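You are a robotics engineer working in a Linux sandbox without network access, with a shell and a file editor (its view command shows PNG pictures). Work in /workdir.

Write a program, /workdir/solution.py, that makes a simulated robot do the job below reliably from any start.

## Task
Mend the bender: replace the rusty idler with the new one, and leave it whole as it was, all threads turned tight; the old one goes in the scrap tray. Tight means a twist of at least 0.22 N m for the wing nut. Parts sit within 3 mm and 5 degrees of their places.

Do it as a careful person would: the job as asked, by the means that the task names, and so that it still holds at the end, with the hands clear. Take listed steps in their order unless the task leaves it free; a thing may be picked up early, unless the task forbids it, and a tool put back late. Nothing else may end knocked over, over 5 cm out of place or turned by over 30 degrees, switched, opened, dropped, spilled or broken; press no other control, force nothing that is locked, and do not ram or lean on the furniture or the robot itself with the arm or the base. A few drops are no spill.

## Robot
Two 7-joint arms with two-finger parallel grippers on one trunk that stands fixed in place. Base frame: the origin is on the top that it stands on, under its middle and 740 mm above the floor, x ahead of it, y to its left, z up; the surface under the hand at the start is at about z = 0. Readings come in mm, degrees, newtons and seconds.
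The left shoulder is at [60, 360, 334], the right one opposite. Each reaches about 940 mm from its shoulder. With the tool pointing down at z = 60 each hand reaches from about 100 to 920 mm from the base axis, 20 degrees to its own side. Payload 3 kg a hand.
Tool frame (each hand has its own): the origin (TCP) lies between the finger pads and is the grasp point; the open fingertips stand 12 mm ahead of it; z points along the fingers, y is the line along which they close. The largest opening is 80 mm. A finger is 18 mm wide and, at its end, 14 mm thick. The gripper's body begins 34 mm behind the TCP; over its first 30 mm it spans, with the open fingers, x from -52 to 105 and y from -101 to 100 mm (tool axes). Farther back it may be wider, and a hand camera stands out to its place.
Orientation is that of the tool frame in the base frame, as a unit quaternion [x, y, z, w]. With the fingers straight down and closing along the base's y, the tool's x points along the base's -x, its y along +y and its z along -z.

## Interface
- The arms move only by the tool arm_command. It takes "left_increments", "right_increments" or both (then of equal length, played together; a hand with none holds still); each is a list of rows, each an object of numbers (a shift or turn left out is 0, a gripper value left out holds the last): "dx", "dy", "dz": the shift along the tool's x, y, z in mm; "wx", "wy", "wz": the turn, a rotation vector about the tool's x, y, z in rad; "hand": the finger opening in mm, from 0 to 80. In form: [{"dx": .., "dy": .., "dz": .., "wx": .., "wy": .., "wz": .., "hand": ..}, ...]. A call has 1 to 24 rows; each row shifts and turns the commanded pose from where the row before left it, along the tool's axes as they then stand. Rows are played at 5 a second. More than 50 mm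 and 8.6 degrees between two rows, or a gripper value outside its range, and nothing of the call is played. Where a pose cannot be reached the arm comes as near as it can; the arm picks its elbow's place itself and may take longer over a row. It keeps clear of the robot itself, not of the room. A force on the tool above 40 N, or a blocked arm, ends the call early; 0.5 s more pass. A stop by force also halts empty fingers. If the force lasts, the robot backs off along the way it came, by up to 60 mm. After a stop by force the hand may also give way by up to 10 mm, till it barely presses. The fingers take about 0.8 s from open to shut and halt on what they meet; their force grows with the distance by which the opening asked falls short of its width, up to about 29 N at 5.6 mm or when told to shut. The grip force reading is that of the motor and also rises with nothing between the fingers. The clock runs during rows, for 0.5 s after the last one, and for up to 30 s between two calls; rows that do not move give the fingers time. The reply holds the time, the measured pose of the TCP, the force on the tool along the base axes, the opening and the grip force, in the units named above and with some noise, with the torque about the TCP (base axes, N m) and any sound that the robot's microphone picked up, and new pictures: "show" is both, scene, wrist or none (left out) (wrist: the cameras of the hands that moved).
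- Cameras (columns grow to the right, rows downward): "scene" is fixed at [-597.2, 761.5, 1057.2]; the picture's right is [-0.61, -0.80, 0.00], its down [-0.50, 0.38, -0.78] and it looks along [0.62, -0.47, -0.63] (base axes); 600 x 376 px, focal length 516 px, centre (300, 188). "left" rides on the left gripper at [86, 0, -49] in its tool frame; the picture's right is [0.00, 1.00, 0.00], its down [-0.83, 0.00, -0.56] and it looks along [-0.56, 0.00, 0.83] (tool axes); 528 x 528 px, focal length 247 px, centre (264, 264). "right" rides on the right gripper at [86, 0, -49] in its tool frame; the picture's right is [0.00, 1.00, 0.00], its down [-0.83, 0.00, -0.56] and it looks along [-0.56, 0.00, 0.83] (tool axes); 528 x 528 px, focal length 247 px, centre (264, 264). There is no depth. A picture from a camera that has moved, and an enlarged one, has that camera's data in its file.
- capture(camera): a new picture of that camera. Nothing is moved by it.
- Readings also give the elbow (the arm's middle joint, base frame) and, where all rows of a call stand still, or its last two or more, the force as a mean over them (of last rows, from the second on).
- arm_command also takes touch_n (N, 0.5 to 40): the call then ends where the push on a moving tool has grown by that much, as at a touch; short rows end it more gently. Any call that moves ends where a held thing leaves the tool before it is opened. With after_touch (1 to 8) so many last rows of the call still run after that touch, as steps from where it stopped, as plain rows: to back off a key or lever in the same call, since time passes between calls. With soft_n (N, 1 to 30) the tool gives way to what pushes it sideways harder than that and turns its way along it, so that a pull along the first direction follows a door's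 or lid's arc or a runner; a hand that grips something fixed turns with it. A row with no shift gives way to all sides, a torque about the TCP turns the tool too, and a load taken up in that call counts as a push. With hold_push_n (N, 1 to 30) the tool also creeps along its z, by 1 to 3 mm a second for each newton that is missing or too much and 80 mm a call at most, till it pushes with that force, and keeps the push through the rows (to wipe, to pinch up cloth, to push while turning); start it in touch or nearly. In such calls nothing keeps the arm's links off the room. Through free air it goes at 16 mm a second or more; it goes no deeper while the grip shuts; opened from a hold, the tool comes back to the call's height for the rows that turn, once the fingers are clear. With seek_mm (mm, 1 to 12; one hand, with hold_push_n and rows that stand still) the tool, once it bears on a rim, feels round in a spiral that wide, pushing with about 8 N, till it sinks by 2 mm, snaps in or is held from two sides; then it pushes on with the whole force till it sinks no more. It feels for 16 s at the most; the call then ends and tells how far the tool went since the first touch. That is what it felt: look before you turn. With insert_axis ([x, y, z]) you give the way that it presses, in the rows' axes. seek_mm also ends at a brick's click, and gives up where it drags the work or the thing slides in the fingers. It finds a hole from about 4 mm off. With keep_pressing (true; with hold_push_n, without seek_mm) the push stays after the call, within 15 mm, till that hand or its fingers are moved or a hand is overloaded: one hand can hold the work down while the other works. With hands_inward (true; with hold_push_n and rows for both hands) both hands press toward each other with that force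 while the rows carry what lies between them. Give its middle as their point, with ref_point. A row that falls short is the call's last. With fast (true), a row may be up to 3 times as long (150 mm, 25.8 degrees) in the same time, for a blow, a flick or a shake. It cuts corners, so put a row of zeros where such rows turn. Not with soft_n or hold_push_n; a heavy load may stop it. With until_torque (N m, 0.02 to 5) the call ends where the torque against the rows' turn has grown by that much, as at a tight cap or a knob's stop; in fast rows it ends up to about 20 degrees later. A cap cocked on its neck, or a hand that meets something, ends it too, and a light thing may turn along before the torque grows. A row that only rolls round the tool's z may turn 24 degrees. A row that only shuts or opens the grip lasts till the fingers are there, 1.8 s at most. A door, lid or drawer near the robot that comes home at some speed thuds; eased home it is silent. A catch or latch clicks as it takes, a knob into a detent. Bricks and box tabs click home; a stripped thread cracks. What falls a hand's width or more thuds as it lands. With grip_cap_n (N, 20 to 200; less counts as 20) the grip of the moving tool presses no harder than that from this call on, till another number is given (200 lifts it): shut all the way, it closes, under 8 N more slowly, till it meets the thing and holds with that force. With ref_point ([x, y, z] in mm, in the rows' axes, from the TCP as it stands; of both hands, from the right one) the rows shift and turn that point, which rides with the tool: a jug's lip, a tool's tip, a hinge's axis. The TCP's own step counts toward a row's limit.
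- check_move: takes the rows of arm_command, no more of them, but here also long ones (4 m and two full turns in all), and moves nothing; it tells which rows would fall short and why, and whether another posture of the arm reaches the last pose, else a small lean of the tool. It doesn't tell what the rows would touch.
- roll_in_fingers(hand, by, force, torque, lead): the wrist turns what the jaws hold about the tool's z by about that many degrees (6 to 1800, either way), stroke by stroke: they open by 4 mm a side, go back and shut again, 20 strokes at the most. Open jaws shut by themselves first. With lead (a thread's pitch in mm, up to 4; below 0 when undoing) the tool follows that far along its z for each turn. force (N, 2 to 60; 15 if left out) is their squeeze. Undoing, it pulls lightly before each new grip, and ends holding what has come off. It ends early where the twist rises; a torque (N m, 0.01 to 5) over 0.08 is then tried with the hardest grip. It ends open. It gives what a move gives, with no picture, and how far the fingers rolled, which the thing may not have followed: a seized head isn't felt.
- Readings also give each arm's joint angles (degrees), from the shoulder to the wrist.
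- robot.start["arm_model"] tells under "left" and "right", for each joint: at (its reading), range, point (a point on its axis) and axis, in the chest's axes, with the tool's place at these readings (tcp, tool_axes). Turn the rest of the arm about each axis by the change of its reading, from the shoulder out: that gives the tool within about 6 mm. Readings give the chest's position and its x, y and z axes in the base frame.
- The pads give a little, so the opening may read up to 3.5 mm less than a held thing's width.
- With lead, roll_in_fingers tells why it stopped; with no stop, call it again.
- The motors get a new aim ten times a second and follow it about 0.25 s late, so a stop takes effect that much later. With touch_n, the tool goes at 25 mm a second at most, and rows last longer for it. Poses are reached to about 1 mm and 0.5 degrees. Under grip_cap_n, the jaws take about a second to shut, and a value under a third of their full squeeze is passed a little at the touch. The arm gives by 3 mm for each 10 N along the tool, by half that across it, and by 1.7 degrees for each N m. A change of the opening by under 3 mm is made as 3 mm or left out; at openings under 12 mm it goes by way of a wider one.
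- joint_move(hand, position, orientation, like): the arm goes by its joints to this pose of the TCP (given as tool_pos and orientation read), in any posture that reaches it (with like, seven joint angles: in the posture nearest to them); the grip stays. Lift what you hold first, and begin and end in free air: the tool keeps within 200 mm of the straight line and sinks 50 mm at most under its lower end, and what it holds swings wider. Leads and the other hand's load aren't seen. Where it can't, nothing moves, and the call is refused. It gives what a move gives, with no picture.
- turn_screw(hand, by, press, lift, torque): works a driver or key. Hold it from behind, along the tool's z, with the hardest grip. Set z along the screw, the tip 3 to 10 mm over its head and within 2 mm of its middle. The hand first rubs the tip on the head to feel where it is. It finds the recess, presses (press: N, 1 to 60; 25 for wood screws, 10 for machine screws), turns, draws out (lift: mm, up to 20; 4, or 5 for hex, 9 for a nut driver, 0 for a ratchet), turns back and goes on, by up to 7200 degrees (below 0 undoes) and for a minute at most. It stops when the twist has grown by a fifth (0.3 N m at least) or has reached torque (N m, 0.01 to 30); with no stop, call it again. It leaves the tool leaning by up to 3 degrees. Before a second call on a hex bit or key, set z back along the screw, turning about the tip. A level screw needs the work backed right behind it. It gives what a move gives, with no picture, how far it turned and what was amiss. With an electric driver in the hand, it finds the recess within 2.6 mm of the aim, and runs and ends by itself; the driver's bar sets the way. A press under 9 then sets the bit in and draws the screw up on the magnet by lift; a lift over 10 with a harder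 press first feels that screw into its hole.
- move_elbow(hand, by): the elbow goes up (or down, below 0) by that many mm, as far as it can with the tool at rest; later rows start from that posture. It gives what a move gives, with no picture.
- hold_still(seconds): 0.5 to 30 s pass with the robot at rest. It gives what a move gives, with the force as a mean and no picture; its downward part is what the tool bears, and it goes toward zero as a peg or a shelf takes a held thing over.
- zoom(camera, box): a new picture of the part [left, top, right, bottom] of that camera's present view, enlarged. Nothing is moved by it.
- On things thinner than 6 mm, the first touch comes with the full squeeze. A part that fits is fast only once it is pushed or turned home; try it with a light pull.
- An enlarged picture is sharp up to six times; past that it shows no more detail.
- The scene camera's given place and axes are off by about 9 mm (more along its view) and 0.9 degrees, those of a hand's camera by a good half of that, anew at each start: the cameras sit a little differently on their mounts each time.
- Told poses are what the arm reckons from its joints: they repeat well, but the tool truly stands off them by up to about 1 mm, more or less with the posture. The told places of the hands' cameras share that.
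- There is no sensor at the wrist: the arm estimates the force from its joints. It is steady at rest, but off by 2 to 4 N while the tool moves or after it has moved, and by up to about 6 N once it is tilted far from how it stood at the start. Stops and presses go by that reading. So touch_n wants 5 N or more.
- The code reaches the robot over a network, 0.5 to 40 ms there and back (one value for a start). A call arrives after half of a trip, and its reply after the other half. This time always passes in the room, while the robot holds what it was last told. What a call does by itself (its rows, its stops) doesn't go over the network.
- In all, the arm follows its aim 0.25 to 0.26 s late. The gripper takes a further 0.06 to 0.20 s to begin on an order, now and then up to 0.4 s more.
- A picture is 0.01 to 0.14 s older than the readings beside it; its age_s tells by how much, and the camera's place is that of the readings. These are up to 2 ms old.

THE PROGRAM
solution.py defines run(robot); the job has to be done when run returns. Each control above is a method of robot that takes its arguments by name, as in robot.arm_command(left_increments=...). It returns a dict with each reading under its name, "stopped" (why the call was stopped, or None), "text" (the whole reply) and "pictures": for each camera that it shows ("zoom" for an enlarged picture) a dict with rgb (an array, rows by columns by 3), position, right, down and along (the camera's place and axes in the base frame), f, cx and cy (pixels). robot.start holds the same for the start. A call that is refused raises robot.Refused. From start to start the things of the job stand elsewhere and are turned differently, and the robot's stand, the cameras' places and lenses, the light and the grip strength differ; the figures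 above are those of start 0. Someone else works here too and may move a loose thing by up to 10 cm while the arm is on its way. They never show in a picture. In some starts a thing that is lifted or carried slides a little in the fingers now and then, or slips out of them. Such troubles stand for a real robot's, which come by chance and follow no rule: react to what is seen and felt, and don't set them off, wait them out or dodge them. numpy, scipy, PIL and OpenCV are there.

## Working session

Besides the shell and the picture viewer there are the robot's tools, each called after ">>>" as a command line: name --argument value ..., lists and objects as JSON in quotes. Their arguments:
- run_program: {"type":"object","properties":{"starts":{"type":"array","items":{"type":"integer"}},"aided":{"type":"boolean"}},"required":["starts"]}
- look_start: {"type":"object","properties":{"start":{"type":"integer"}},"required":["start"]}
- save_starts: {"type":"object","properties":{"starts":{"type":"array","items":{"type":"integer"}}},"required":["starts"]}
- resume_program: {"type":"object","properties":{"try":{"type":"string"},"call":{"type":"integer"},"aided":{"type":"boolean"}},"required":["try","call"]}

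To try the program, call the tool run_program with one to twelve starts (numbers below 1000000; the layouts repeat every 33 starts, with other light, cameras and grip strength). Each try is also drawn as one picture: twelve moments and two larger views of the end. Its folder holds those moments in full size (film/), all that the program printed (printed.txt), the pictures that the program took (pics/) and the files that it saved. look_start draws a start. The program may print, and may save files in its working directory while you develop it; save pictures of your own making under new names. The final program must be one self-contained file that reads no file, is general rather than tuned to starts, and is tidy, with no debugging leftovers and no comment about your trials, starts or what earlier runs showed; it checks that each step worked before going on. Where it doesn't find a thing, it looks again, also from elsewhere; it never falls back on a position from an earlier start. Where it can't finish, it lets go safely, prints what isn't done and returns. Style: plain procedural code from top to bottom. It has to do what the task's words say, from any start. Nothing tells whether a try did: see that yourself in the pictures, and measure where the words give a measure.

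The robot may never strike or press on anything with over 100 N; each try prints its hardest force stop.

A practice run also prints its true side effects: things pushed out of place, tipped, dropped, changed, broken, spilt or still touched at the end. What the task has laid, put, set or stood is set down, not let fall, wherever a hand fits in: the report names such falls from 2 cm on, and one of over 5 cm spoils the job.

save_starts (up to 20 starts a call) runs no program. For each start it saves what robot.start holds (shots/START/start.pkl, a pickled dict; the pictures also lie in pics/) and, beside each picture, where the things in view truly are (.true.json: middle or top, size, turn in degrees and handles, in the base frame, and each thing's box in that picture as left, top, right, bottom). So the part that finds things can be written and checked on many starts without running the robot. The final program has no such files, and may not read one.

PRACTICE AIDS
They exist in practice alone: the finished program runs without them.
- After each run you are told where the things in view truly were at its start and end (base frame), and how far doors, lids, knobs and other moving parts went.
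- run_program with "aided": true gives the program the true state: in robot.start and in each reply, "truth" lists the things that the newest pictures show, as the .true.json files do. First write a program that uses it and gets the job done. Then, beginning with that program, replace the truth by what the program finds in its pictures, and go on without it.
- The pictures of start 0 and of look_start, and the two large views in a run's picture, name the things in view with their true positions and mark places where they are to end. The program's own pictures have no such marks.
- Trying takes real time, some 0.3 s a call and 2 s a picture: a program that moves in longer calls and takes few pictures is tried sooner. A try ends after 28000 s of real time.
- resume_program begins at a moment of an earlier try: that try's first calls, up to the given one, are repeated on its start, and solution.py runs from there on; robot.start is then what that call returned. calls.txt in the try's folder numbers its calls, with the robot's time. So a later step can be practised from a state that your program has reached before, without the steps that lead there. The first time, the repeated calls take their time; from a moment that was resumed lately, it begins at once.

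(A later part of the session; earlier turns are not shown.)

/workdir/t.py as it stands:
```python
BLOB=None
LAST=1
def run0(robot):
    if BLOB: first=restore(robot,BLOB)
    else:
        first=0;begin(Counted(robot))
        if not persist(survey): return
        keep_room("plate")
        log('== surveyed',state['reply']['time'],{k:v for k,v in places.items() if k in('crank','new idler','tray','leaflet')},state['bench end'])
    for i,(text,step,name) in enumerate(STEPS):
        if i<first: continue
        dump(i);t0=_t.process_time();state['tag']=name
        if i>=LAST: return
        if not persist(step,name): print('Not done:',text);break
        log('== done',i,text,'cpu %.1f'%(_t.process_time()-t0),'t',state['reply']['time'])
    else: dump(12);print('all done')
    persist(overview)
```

```bash
cd /workdir && cat src/40_handle.py
```

```text
# ---------------------------------------------------------------- choosing grips and spots

def bearing(hand, spot):
    """Direction of a spot from a hand's shoulder."""
    return np.degrees(np.arctan2(*(spot[:2] - SHOULDERS[hand])[::-1]))


def easy_yaw(hand, spot):
    """The yaw at which the last joint stands in the middle of its range."""
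    return bearing(hand, spot) + (45 if hand == "right" else -45)


def arm_span(hand, pose):
    """Distance from the shoulder to the wrist."""
    return np.linalg.norm(pose[:3] - 217 * tool_axes(pose)[:, 2] - np.r_[SHOULDERS[hand], 334])


def pose_at(name, place, yaw, tilt, offset=(0, 0)):
    """The pose that holds an upright part at a place, with the pinch offset towards the wrist and upward."""
    kind, (origin, axes) = kind_of(name), frame_of(name, place)
    height = HOLDS[kind]["height"] + max(np.clip(0.7 * (abs(tilt - 10) - 35), 0, 8), offset[1])
    pose = np.r_[origin + height * axes[:, 2], yaw, tilt + lean_of(kind, place)]
    return shifted(pose, *turned([offset[0] * np.sign(tilt), 0], yaw))


def is_open(hand, pose, heights, points, lift):
    """Whether the hand has room at a pose and on its way out, and the pose has not given trouble before."""
    failed = any(np.all(np.abs(pose - other) < [20, 20, 20, 10, 3]) for other in state["failed poses"])
    return not failed and 300 < arm_span(hand, pose) < 802 and clearance(heights, points, [pose, *backed_off(pose, lift)]) > 0


def poses_at(hand, name, place, heights, tilt, turn, offset=(0, 0)):
    """Poses that hold a part at a place and clear all else, the easiest first.

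    turn is the hand's yaw against the part's own, or None where any will do.
    """
    middle = easy_yaw(hand, place)
    if turn is None:
        yaws = middle + np.arange(-150, 151, 6)
    else:
        period = 180 if kind_of(name) == "nut" else 360
        yaws = middle + wrap(place[3] + turn - middle, period) + period * np.array([-1, 0, 1])
    points = hand_points(HOLDS[kind_of(name)]["opening"])
    rated = []
    for yaw in yaws[np.abs(yaws - middle) <= 150]:
        pose = pose_at(name, place, yaw, tilt, offset)
        if is_open(hand, pose, heights[0], points, HOLDS[kind_of(name)]["lift"]):
            roomy = [clearance(wider, points, [pose]) > 0 for wider in heights[1:]]
            rated.append((abs(yaw - middle) - 60 * sum(roomy), pose))
    return [pose for _, pose in sorted(rated, key=lambda pair: pair[0])]


def height_maps(name):
    return [height_map(without=[name], margin=margin) for margin in (2, 6, 14)]


def in_reach(hand, pose, lift):
    raised, hover = backed_off(pose, lift)
    return any(reaches(hand, [*way, raised, pose]) for way in crossings(hand, hover))


def free_spots(name):
    """Places on the bare bench for a part, the handiest for the right arm first."""
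    heights = height_map(without=[name], margin=28)
    heights[state["room"] < 14] = 1
    cramped = height_map(without=[name], margin=116) > 50
    yaws = {"plate": (0, 90, 180, 270), "crank": (0, 45, 90, -45)}.get(kind_of(name), (0,))
    rated = []
    for yaw in yaws:
        origin = np.array([0, 0, 0, yaw, 0], float)
        footprint = placed(rim_points(kind_of(name)), origin)
        footprint = np.vstack([footprint, footprint / 2])
        for x in range(150, 481, 15):
            for y in range(-450, 451, 15):
                spot = shifted(origin, x, y)
                reach = np.linalg.norm(spot[:2] - SHOULDERS["right"])
                finger_room = height_at(state["room"], spot) > 48
                if 305 < reach < 720 and finger_room and height_at(heights, spot[:3] + footprint).max() == 0:
                    crowding = sum(max(130 - np.linalg.norm(spot[:2] - place[:2]), 0)
                                   for other, place in places.items() if other != name and place[2] < 5)
                    rated.append((np.linalg.norm(spot[:2] - places["bender"][:2] - [130, -150])
                                  + 2 * max(340 - reach, 0) + crowding + 150 * height_at(cramped, spot), spot))
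    return [spot for _, spot in sorted(rated, key=lambda pair: pair[0])]


def put_poses(hand, name, targets, heights, tilt, turn, offset):
    """Pairs of a target and a pose for it; on the bench a round part or a nut may face any way."""
    for target in targets:
        any_way = kind_of(name) == "nut"
        for pose in poses_at(hand, name, target, heights, tilt, None if any_way else turn, offset)[:2]:
            yield (np.r_[target[:3], pose[3] - turn, 0] if any_way else target), pose


def choose_grip(name, targets, grips):
    """The first of the grips (hand, tilt, offset) that serves both where the part is and at one of the targets."""
    heights, hold = height_maps(name), HOLDS[kind_of(name)]
    for tight, (hand, tilt, offset), turn in product((False, True), grips, hold["turns"]):
        sources = poses_at(hand, name, places[name], heights if tight else heights[1:], tilt, turn, offset)
        pose = next((pose for pose in sources[:12] if in_reach(hand, pose, hold["lift"])), None)
        if pose is None:
            continue
        goals = islice(put_poses(hand, name, targets, heights, tilt, turn, offset), 6)
        if not targets or any(in_reach(hand, goal, hold["lift"]) for _, goal in goals):
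            return dict(hold, name=name, hand=hand, tilt=tilt, offset=offset, turn=turn, pose=pose)
    return None


# ---------------------------------------------------------------- taking and putting

def descend(hand, pose, force=8, mm=3):
    """Go gently down to a pose; returns how far above it the hand came to bear on something."""
    for _ in range(3):
        if not guarded(hand, pose, mm=mm, touch_n=force):
            break
        lowest = here(hand)[2]
        guarded(hand, shifted(here(hand), z=-1.5), mm=1)
        if here(hand)[2] > lowest - 0.7:
            break
    return here(hand)[2] - pose[2]


def guarded(hand, *way, **options):
    """A move with a part in the fingers: the part has to be there afterwards."""
    stopped = move(hand, *way, **options)
    check_held()
    return stopped


def check_held():
    grip = state["held"]
    if grip and abs(reading(grip["hand"], "width") - grip["width"]) > 3:
        state["held"] = None
        state["astray"].add(grip["name"])
        state["failed poses"].clear()
        places[grip["name"]] = np.r_[here(grip["hand"])[:2], 0, places[grip["name"]][3:]]
        raise Setback(f"the {grip['name']} slipped out of the fingers")


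def approach(hand, pose, lift):
    """Go to the spot from which a pose is reached; a pose that gives trouble on the way is not tried again."""
    raised, hover = backed_off(pose, lift)
    state["failed poses"].append(pose)
    arrived = travel(hand, hover, then=[raised, pose])
    state["failed poses"].pop()
    return arrived


def reach_down(hand, pose, lift):
    state["failed poses"].append(pose)
    follow(hand, [shifted(pose, z=lift)])
    if move(hand, shifted(pose, z=10), touch_n=12) or move(hand, pose, touch_n=12):
        raise Setback("the fingers met something on the way down")
    follow(hand, [pose])
    state["failed poses"].pop()


def take(grip):
    """Close the fingers on a part, after a last look at it if it lies loose."""
    name, hand, pose = grip["name"], grip["hand"], grip["pose"]
    if not approach(hand, pose, grip["lift"]):
        raise Setback(f"no way leads to the {name}")
    spread(hand, grip["opening"])
    if not is_seated(name):
        offset = pose[:2] - places[name][:2]
        turn = look_again(hand, name)[3]
        pose = np.r_[places[name][:2] + turned(offset, turn), pose[2], pose[3] + turn, pose[4]]
    reach_down(hand, pose, grip["lift"])
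    if abs(shut(hand) - grip["width"]) > 2:
        state["astray"].add(name)
        raise Setback(f"the fingers did not close on the {name}")
    state["held"] = dict(grip, load=load_points(name, places[name], pose))
    state["parked"].discard(name)
    rep(hand, 'took ' + name)


def lift_out():
    grip = state["held"]
    hand = grip["hand"]
    raised, hover = backed_off(here(hand), grip["lift"])
    if guarded(hand, shifted(here(hand), z=14), mm=2) or guarded(hand, raised, mm=8):
        raise Setback(f"the {grip['name']} does not come free")
    rep(hand, ' lifted')
    follow(hand, [hover])


def carry_to(goals):
    """Carry the held part to just above the first of the (place, pose) pairs that a way leads to."""
    grip = state["held"]
    untwist(limit=110)
    for place, pose in islice(goals, 12):
        if approach(grip["hand"], pose, grip["lift"]):
            follow(grip["hand"], [shifted(pose, z=grip["lift"])])
            return place, pose
    raise Setback(f"no way leads to a place for the {grip['name']}")


def goals_for(targets):
    grip = state["held"]
    return put_poses(grip["hand"], grip["name"], targets, height_maps(grip["name"]),
                     grip["tilt"], grip["turn"], grip["offset"])


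def let_go(place):
    grip = state["held"]
    places[grip["name"]], state["held"] = place, None
    play(grip["hand"], [{"hand": grip["opening"]}])
    follow(grip["hand"], backed_off(here(grip["hand"]), grip["lift"]))


def set_down(goals):
    """Stand the held part on the bench or in the tray, at one of the (place, pose) pairs."""
    hand, name = state["held"]["hand"], state["held"]["name"]
    place, pose = carry_to(goals)
    guarded(hand, shifted(pose, z=12), touch_n=12)
    gap = descend(hand, shifted(pose, z=-5), force=6, mm=1.5) - 5
    rep(hand, 'set %s gap %.1f' % (name, gap))
    if gap > 10:
        raise Setback(f"something lies under the {name}")
    state["parked"].add(name)
    let_go(np.r_[place[:2] + here(hand)[:2] - pose[:2], place[2:]])


def seek(hand, push=10, radius=4):
    """Feel round for the pin under the held part."""
    down = tool_frame(hand)[1].T @ [0, 0, -1]
    play(hand, [{}] * 4, hold_push_n=push, seek_mm=radius, insert_axis=down.tolist())
    rep(hand, ' seek')
    check_held()


def slide_on(seat):
    """Lower the held part over its pins to its seat; where it hangs, feel for them and wiggle it."""
    hand, name = state["held"]["hand"], state["held"]["name"]
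    _, pose = carry_to(goals_for([seat]))
    for attempt in range(6):
        gap = descend(hand, np.r_[here(hand)[:2] if attempt else pose[:2], pose[2] - 4, here(hand)[3:]]) - 4
        rep(hand, 'slide %s gap %.1f' % (name, gap))
        if gap < 4 or (kind_of(name) == "cap" and gap < 8):
            return
        if attempt % 2 == 0 and kind_of(name) in ("plate", "crank"):
            swing = 3 if kind_of(name) == "plate" else 12
            start = here(hand)
            for yaw in np.array([0.3, -0.3, 0.6, -0.6, 1, -1, 0]) * swing:
                guarded(hand, np.r_[here(hand)[:3], start[3] + yaw, start[4]], degrees=swing / 3)
                if here(hand)[2] < start[2] - 1.2:
                    break
            rep(hand, ' wiggled')
        else:
            seek(hand)
    raise Setback(f"the {name} does not go onto its seat")


def press_home():
    """Push the held cap down until it snaps."""
    for _ in range(12):
        guarded("right", shifted(here("right"), z=-2), mm=1)
        rep('right', ' press')
        if "snap" in state["reply"]["text"]:
            return
        if state["reply"]["stopped"] or reading("right", "wrist_force")[2] > 38:
            break
    raise Setback("the cap does not snap on")


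def side_pose(name, place, sense, tilt):
    """The pose that holds a part by its side hold; tilting the hand rolls the part with it (sense 1) or against it."""
    origin, axes = frame_of(name, place)
    point = origin + axes @ SIDE_HOLDS[kind_of(name)]["point"]
    easy = easy_yaw("right", point)
    return np.r_[point, easy + wrap(place[3] - 90 * sense - easy), tilt]


def upend_goals(name, sense, tilt, roll, raised):
    """Places on the bare bench, with their poses, for a part that is held by its side hold."""
    hold, heights = SIDE_HOLDS[kind_of(name)], height_map(without=[name], margin=14)
    for spot in free_spots(name):
        for turn in (0, -45, 45, -90, 90):
            yaw = spot[3] if kind_of(name) == "crank" else easy_yaw("right", spot) + 90 * sense + turn
            place = np.r_[spot[:3], yaw, roll]
            pose = shifted(side_pose(name, place, sense, tilt), z=raised)
            if is_open("right", shifted(pose, z=4), heights, hand_points(hold["opening"]), hold["lift"]):
                yield place, pose
                break


def stand_up(name):
    """Take a part that has fallen over, tilt it towards its foot as far as the hand can, and put it down."""
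    hold, place, heights = SIDE_HOLDS[kind_of(name)], places[name], height_map(without=[name], margin=2)
    options = []
    for sense, tilt in product((1, -1), range(-35, 56, 5)):
        end = np.clip(tilt - sense * place[4], -30, 50)
        options.append((place[4] + sense * (end - tilt), sense, tilt, end))
    for roll, sense, tilt, end in sorted(options, key=lambda option: max(abs(option[0]), 12) + 0.1 * abs(option[2] - 10)):
        for raised in (0, 3):
            pose = shifted(side_pose(name, place, sense, tilt), z=raised)
            if is_open("right", pose, heights, hand_points(hold["opening"]), hold["lift"]) and in_reach("right", pose, hold["lift"]):
                log('upend', name, place, pose, end, roll)
                take(dict(hold, name=name, hand="right", pose=pose))
                lift_out()
                state["astray"].add(name)
                return set_down(upend_goals(name, sense, end, roll, raised))
    raise Setback(f"no grip reaches the fallen {name}")


# ---------------------------------------------------------------- the wing nuts

def clear_yaws(name):
    """Stretches of yaw (tilt, low, high) in which the hand clears everything at a nut, the best first.

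    A tilted hand may have its camera turned away from the shoulder; the wrist manages that best wound clockwise.
    """
    seat, heights, points = seats[name], height_map(without=[name], margin=2), hand_points(HOLDS["nut"]["opening"])
    stretches = []
    for tilt, least, most in ((0, -140, 140), (16, -140, 140), (32, -250, 110)):
        yaws = easy_yaw("right", seat) + np.arange(least, most + 1, 2)
        poses = [pose_at(name, seat, yaw, tilt) for yaw in yaws]
        clear = [clearance(heights, points, [pose]) > 0 and arm_span("right", pose) > 315 for pose in poses]
        edges = np.flatnonzero(np.diff(np.r_[0, clear, 0])).reshape(-1, 2)
        spans = [yaws[first:last] for first, last in edges if last - first > 25]
        found = [(tilt, max(span[0], span.mean() - 84), min(span[-1], span.mean() + 84)) for span in spans]
        stretches += sorted(found, key=lambda stretch: stretch[1] - stretch[2])
    return stretches


def narrow_swing(name, yaw):
    """Give up an end of the hand's swing at a nut if the hand has just fallen short of it."""
    swing, short = state["swing"][name], yaw - here("right")[3]
    if abs(short) > 3:
        swing[2 if short > 0 else 1] -= np.sign(short) * min(abs(short) + 2, swing[2] - swing[1] - 46)


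def stroke_to(name, yaw, **options):
    """Turn the held nut to a yaw of the hand, following its thread."""
    start, nut, swing = here("right"), places[name], state["swing"][name]
    rise = (yaw - start[3]) / 360 * THREAD_PITCH
    stopped = move("right", np.r_[start[:2], start[2] + rise, yaw, swing[0]], **options)
    reached = here("right")[3]
    nut[2:4] += (reached - start[3]) * np.array([THREAD_PITCH / 360, 1])
    if not stopped:
        narrow_swing(name, yaw)
    rep('right', 'stroke %.0f %.1f' % (reached - start[3], nut[2]))
    return stopped


def next_hold(wings, start, end):
    """The yaw nearest to `start` at which the fingers can take the hub between the wings, or the wing tips."""
    for yaw in np.linspace(start, end, int(abs(end - start)) + 1)[:-10]:
        if not 20 < abs(wrap(wings - yaw, 180)) < 80:
            return yaw
    return start


def grasp_nut(name, start, end):
    """Swing the open hand back for a stroke from yaw `start` to `end`, and shut it. True if it has the hub.

    The width tells how the wings stand: pads that shut beside the hub push them to within 21 degrees.
    """
    nut, tilt = places[name], state["swing"][name][0]
    pose = pose_at(name, nut, next_hold(nut[3], start, end), tilt)
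    if move("right", pose, degrees=12 if tilt else 20, fast=True):
        raise Setback(f"the hand met something at the {name}")
    narrow_swing(name, pose[3])
    pose[3] = here("right")[3]
    if np.abs(here("right") - pose).max() > 1:
        move("right", pose)
    width = shut("right")
    if width < 12:
        raise Setback(f"the {name} is not between the fingers")
    slant = wrap(nut[3] - here("right")[3], 180)
    expected = (0, 21) if width < 18 else (70, 90) if width > 35 else (21, 70)
    nut[3] += np.copysign(np.clip(abs(slant), *expected), slant) - slant
    rep('right', '  grasp %.0f' % slant)
    return width < 18


def comes_off():
    """Pull lightly at the held nut: a free one follows, one on its thread does not."""
    start = here("right")
    move("right", shifted(start, z=4), mm=2)
    rose = here("right")[2] - start[2]
    rep('right', '  pull %.1f' % rose)
    if rose < 2.2:
        move("right", shifted(here("right"), z=-4), mm=2)
    return rose >= 2.2


def reach_nut(name):
    """Bring the open hand down round a nut on its stud, leaning as little as leaves it room to swing."""
    hold = HOLDS["nut"]
    untwist()
    for tilt, low, high in clear_yaws(name):
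        pose = pose_at(name, places[name], (low + high) / 2, tilt)
        if approach("right", pose, hold["lift"]):
            state["swing"][name] = [tilt, low, high]
            log('range', state["swing"][name])
            spread("right", hold["opening"])
            reach_down("right", pose, hold["lift"])
            return
    raise Setback(f"the hand has no room to turn the {name}")


def unscrew(name):
    """Undo a wing nut stroke by stroke, until it is free in the fingers."""
    reach_nut(name)
    swing, nut, seat = state["swing"][name], places[name], seats[name]
    for _ in range(90):
        by_hub = grasp_nut(name, swing[1], swing[2])
        stroke_to(name, swing[2])
        if by_hub and nut[2] > seat[2] + 6 and comes_off():
            yaw = here("right")[3]
            state["held"] = dict(HOLDS["nut"], name=name, hand="right", tilt=swing[0], offset=(0, 0),
                                 turn=wrap(yaw - nut[3], 180), load=load_points(name, nut, pose_at(name, nut, yaw, swing[0])))
            return
        spread("right", HOLDS["nut"]["opening"])
        if nut[2] > seat[2] + 11:
            break
    raise Setback(f"the {name} does not come off")


def start_thread(name):
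    """Set the held nut on its stud and turn it until the thread has caught it."""
    tilt, low, high = state["swing"][name]
    tip = shifted(seats[name], z=8)
    turn = state["held"]["turn"]
    _, pose = carry_to(iter([(tip, pose_at(name, tip, high - 2, tilt))]))
    for attempt in range(4):
        gap = descend("right", np.r_[here("right")[:2] if attempt else pose[:2], pose[2] - 4, pose[3:]], force=6, mm=1.5) - 4
        rep('right', 'nut on gap %.1f' % gap)
        if attempt:
            seek("right", push=8, radius=3)
        start = here("right")
        guarded("right", np.r_[start[:2], start[2] - 0.5, max(low, start[3] - 120), tilt])
        rep('right', ' turned')
        guarded("right", shifted(here("right"), z=1.5))
        if not comes_off():
            stroke = here("right")[3] - start[3]
            places[name] = np.r_[tip[:2], tip[2] - 0.5 + stroke / 360 * THREAD_PITCH, here("right")[3] - turn, 0]
            state["held"] = None
            return
        guarded("right", np.r_[here("right")[:2], pose[2] + 6, pose[3:]])
    raise Setback(f"the {name} does not catch its thread")


def tighten(name):
    """Run a nut down its thread and twist it home; the twist is read as the drop in torque on letting go."""
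    swing, nut, seat, hold = state["swing"][name], places[name], seats[name], HOLDS["nut"]
    wanted = 0.4
    for _ in range(90):
        spread("right", hold["opening"])
        by_hub = grasp_nut(name, swing[2], swing[1])
        if nut[2] > seat[2] + 1.6:
            stroke_to(name, swing[1])
            continue
        if stroke_to(name, swing[1], degrees=4, until_torque=0.4 if by_hub else 0.25):
            stroke_to(name, max(here("right")[3] - (8 if by_hub else 3), swing[1]), degrees=2)
        nut[2] = max(nut[2], seat[2])
        loaded = reading("right", "torque")[2]
        play("right", [{"hand": hold["opening"]}])
        twist = loaded - reading("right", "torque")[2]
        log('   twist %.2f' % twist, by_hub)
        if twist > wanted:
            follow("right", backed_off(here("right"), hold["lift"]))
            return
        if twist > 0.12:
            wanted = max(wanted - 0.04, 0.28)
            nut[3] = here("right")[3] + 25 if by_hub else nut[3]
    raise Setback(f"the {name} does not come tight")
```

```bash
cd /workdir && cat src/50_run.py; cat src/dev.py; cat t_job.py; cat res.sh mk.sh sumlog.sh
```

```text
# ---------------------------------------------------------------- the job

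def grips_of(hand, tilts, offsets=((0, 0),)):
    return [(hand, tilt, offset) for offset in offsets for tilt in tilts]


def pick_up(name, targets, grips):
    """Take a part with one of the grips that also serves at one of the targets; False if there is none."""
    grip = choose_grip(name, targets, grips)
    if grip:
        log('grip', grip['hand'], grip['pose'], grip['offset'])
        take(grip)
        lift_out()
    return bool(grip)


def handy_spots(name, tilt=0):
    """Free spots from which the right hand can take a part again with room to spare."""
    heights = height_maps(name)[1:]
    turn = None if kind_of(name) == "nut" else HOLDS[kind_of(name)]["turns"][0]
    spots = free_spots(name)
    return list(islice((spot for spot in spots if poses_at("right", name, spot, heights, tilt, turn)), 40)) or spots


def keep_room(name):
    """Keep a spot free for a big part, so that the small ones do not take it."""
    for spot in handy_spots(name)[:1]:
        places[f"room for the {name}"] = spot


def relay(name, tilt):
    """Move a part that stands awkwardly to a handy spot, by any grip of either hand."""
    spots = handy_spots(name, tilt)
    idler = kind_of(name) == "idler"
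    tilts = sorted(range(-35, 61 if idler else 36, 5), key=abs)
    offsets = ((0, 0), (7, 0), (0, 9), (7, 9)) if idler else ((0, 0),)
    untwist(limit=25)
    if places[name][1] > 150 and not is_seated(name):
        stand_aside(places[name])
    if not pick_up(name, spots, grips_of("right", tilts, offsets)):
        if not (travel("right", np.array([330, -400, 330, 0, 0])) and pick_up(name, spots, grips_of("left", tilts, offsets))):
            raise Setback(f"no grip reaches the {name}")
    set_down(goals_for(spots))
    stand_aside(seats["far nut"])


def fetch(name, targets, tilts=PLAIN_TILTS):
    untwist()
    if not pick_up(name, targets, grips_of("right", tilts)):
        relay(name, tilts[0])
        if not pick_up(name, targets, grips_of("right", tilts)):
            raise Setback(f"no grip reaches the {name}")


def park(name):
    kept = [places.pop(f"room for the {name}")] if f"room for the {name}" in places else []
    if name not in state["parked"]:
        spots = kept + handy_spots(name, state["swing"][name][0] if name in state["swing"] else 0)
        fetch(name, spots)
        set_down(goals_for(spots))


def park_nut(name):
    if is_seated(name):
        unscrew(name)
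        lift_out()
        set_down(goals_for(handy_spots(name, state["swing"][name][0])))
    else:
        park(name)


def in_tray(name):
    tray = places["tray"]
    return np.all(np.abs(turned(places[name][:2] - tray[:2], -tray[3])) < [45, 65]) and places[name][2] < 10


def scrap(name):
    if in_tray(name):
        return
    tray = places["tray"]
    targets = [np.r_[tray[:2] + turned([x, y], tray[3]), 4, 0, 0] for x in (0, 15, 26) for y in (0, 20, 40, -20)]
    fetch(name, targets, (*PLAIN_TILTS, 32, -30))
    set_down(goals_for(targets))
    places["tray"], score = refine([photograph("right")], "tray", tray, 10)
    log('tray', places["tray"] - tray, '%.2f' % score)
    if score < 0.15 or not in_tray(name):
        raise Setback("the tray is not where it was")


def fit(name):
    fetch(name, [seats[name]])
    slide_on(seats[name])
    if name == "cap":
        press_home()
    let_go(seats[name].copy())


def fit_nut(name):
    if is_seated(name):
        reach_nut(name)
    else:
        fetch(name, [], [state["swing"][name][0]])
        start_thread(name)
    tighten(name)


def free_hands():
    """After a setback: stand a held part on the bench, open the fingers and back away."""
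    grip = state["held"]
    if grip:
        try:
            if here(grip["hand"])[2] < 150:
                lift_out()
            if "point" not in grip:
                set_down(goals_for(free_spots(grip["name"])))
        except Setback as setback:
            print(setback)
    if state["held"]:
        descend(grip["hand"], shifted(here(grip["hand"]), z=5 - here(grip["hand"])[2]))
        places[grip["name"]], state["held"] = np.r_[here(grip["hand"])[:2], 0, places[grip["name"]][3:]], None
        state["astray"].add(grip["name"])
    for hand in SHOULDERS:
        if here(hand)[2] < 150:
            spread(hand, float(np.clip(reading(hand, "width") + 12, 52, 72)))
            move(hand, *backed_off(here(hand), 30), touch_n=20)


def recover(name):
    """After a setback: look the bench over anew, find a part that has gone astray and stand it up."""
    stand_aside(seats["far nut"])
    untwist()
    map_bench(overview())
    for _ in range(5):
        if name in state["astray"]:
            search(name)
        if places[name][4] == 0 or (name == "rusty idler" and in_tray(name)):
            return
        stand_up(name)
    raise Setback(f"the {name} does not stay upright")


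def persist(step, *names):
    """Do a step of the job, picking up again after setbacks. True once it is done."""
    for attempt in range(7):
        try:
            if attempt and names:
                recover(*names)
            step(*names)
            state["failed poses"].clear()
            return True
        except Setback as setback:
            print(setback)
            log('SETBACK', setback)
            rep('right')
            free_hands()
    return False


STEPS = [
    ("take off the cap", park, "cap"), ("take off the crank", park, "crank"),
    ("undo the near wing nut", park_nut, "near nut"), ("undo the far wing nut", park_nut, "far nut"),
    ("take off the top plate", park, "plate"), ("put the rusty idler in the scrap tray", scrap, "rusty idler"),
    ("fit the new idler", fit, "new idler"), ("fit the top plate", fit, "plate"),
    ("tighten the far wing nut", fit_nut, "far nut"), ("tighten the near wing nut", fit_nut, "near nut"),
    ("fit the crank", fit, "crank"), ("press on the cap", fit, "cap"),
]


def begin(robot):
    places.clear()
    seats.clear()
    state.update({"robot": robot, "reply": robot.start, "yaw": {hand: 0 for hand in SHOULDERS}, "held": None,
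                  "wood": {}, "mount": {hand: np.zeros(6) for hand in SHOULDERS}, "bench end": 750,
                  "swing": {}, "parked": set(), "astray": set(), "failed poses": []})


def run(robot):
    begin(robot)
    to_do = list(STEPS)
    if persist(survey):
        keep_room("plate")
        while to_do and persist(*to_do[0][1:]):
            del to_do[0]
    persist(overview)
    print("Not done: " + "; ".join(step[0] for step in to_do) if to_do else "The bender is mended.")

# ---- dev
np.set_printoptions(precision=1,suppress=True,linewidth=200)
import json,time as _t
def log(*a):
    with open('log.txt','a') as f: print(*a,file=f)
def rep(hand,tag=''):
    r=state['reply']
    extra=[l[:110] for l in r['text'].split('\n') if not l.startswith(('time','left','right','chest','head pan','stopped','stops so far','truth'))]
    log(tag,'%.0f'%r['time'],here(hand),'F',*r[hand+'_wrist_force'],'Tz',r[hand+'_torque'][2],'w',r[hand+'_width'],[round(v) for v in r[hand+'_joint angles']],'STOP '+str(r['stopped'])[8:80] if r['stopped'] else '',extra or '')
class Counted:
    def __init__(s,r,n=0): s.r=r;s.n=n;s.start=r.start;s.Refused=r.Refused
    def __getattr__(s,k):
        f=getattr(s.r,k)
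        def g(**kw):
            s.n+=1;r=f(**kw)
            if k=='capture':
                h=kw['camera'];q=state['reply']
                with open('truth.jsonl','a') as o: o.write(json.dumps(dict(tag=state.get('tag',''),time=q['time'],truth=r.get('truth'),tcp=q[h+'_tool_pos'],quat=q[h+'_orientation'],width=q[h+'_width'],mount=list(state['mount'][h]),places={k:list(v) for k,v in places.items()}))+'\n')
            return r
        return g
def dump(i):
    import pickle
    d=dict(i=i,call=state['robot'].n,places=places,seats=seats,state={k:v for k,v in state.items() if k not in('robot',)})
    d['state']['reply']={k:v for k,v in state['reply'].items() if k not in('pictures','truth')}
    d['model']={k:state['robot'].start[k] for k in('arm_model','chest position')}
    pickle.dump(d,open('state_%02d.pkl'%i,'wb'))
def restore(robot,blob):
    import pickle,base64,zlib
    d=pickle.loads(zlib.decompress(base64.b64decode(blob)))
    state.update(d['state']);places.update(d['places']);seats.update(d['seats']);state['robot']=Counted(robot,d['call'])
    robot.start.update(d['model'])
    return d['i']
def true_place(t):
    c=np.array(t['centre'],float);yaw=t['yaw'];z=t['foot_top_z'][0]
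    if t['name']=='top plate': return np.r_[c[:2]+turned([14,0],yaw+90),z,yaw+90,0]
    if t['name']=='crank': return np.r_[c[:2]-turned([42.9 if z<5 else 38.5,0],yaw),z,yaw,0]
    if t['name'] in('scrap tray','leaflet'): return np.r_[c[:2],0,yaw+90,0]
    return np.r_[c[:2],z,yaw,0]
TN={'cap':'shaft cap','crank':'crank','plate':'top plate','near nut':'wing nut','far nut':'wing nut','new idler':'idler','rusty idler':'rusty idler'}
def run(robot):
    try: run0(robot)
    except Exception as e:
        import traceback;log(traceback.format_exc());print('CRASH',repr(e)[:100])
def run0(robot):
    if BLOB: first=restore(robot,BLOB)
    else:
        first=0;begin(Counted(robot))
        if not persist(survey): return
        keep_room("plate")
        log('== surveyed',state['reply']['time'],{k:v for k,v in places.items() if k in('crank','new idler','tray','leaflet')},state['bench end'])
    for i,(text,step,name) in enumerate(STEPS):
        if i<first: continue
        dump(i);t0=_t.process_time();state['tag']=name
        if i>=LAST: return
        if not persist(step,name): print('Not done:',text);break
        log('== done',i,text,'cpu %.1f'%(_t.process_time()-t0),'t',state['reply']['time'])
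    else: dump(12);print('all done')
    persist(overview)
#!/bin/bash
# usage: res.sh harness [run step] [last]   -> builds solution.py, prints call to resume at
cd /workdir; python3 - "$@" <<'PY'
import sys,pickle,base64,zlib
h=sys.argv[1];blob=None;last=int(sys.argv[4]) if len(sys.argv)>4 else 99
if len(sys.argv)>3 and sys.argv[2]!='-':
    b=open('runs/%s/state_%02d.pkl'%(sys.argv[2],int(sys.argv[3])),'rb').read();print('resume',sys.argv[2],'call',pickle.loads(b)['call']);blob=base64.b64encode(zlib.compress(b)).decode()
open('t.py','w').write('BLOB=%r\nLAST=%d\n'%(blob,last)+open(h).read())
PY
./mk.sh
#!/bin/bash
cd /workdir; cat src/[0-9]*.py src/dev.py t.py > solution.py; python3 -c "import ast;ast.parse(open('solution.py').read())"; python3 chk.py
#!/bin/bash
# usage: sumlog.sh 'run glob' [pattern]
for d in /workdir/runs/$1; do echo "#### $d"; grep -E "${2:-==|SETB|range|STOP|posture|untwist|set |slide|wiggle|seek|look|nut on|Trace}" $d/log.txt | sed 's/np.float64//g; s/  */ /g' | cut -c1-${W:-170}; done
```

```bash
cd /workdir; ./res.sh t_job.py -; ls runs | tail -20; cat layouts.py
```

```text
038_start2
038_start22
038_start25
038_start29
038_start3
038_start30
038_start8
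039_start28
040_start37
040_start38
040_start39
040_start40
040_start42
040_start43
040_start49
040_start51
040_start53
040_start57
040_start59
040_start64
import pickle,numpy as np
exec(open('/workdir/solution.py').read())
def log(*a): pass
LAY=pickle.load(open('/workdir/layouts.pkl','rb'))
def layout(s,apart=True):
    class R: start=pickle.load(open(f'/workdir/shots/{s}/start.pkl','rb'))
    begin(R);L=LAY[s];places.update({k:v.copy() for k,v in L['places'].items()});seats.update(L['seats']);state['bench end']=L['end'];state['room']=L['room'].astype(np.float32)
    if apart:
        for k in('cap','crank','plate','near nut','far nut','rusty idler'): del places[k]
```

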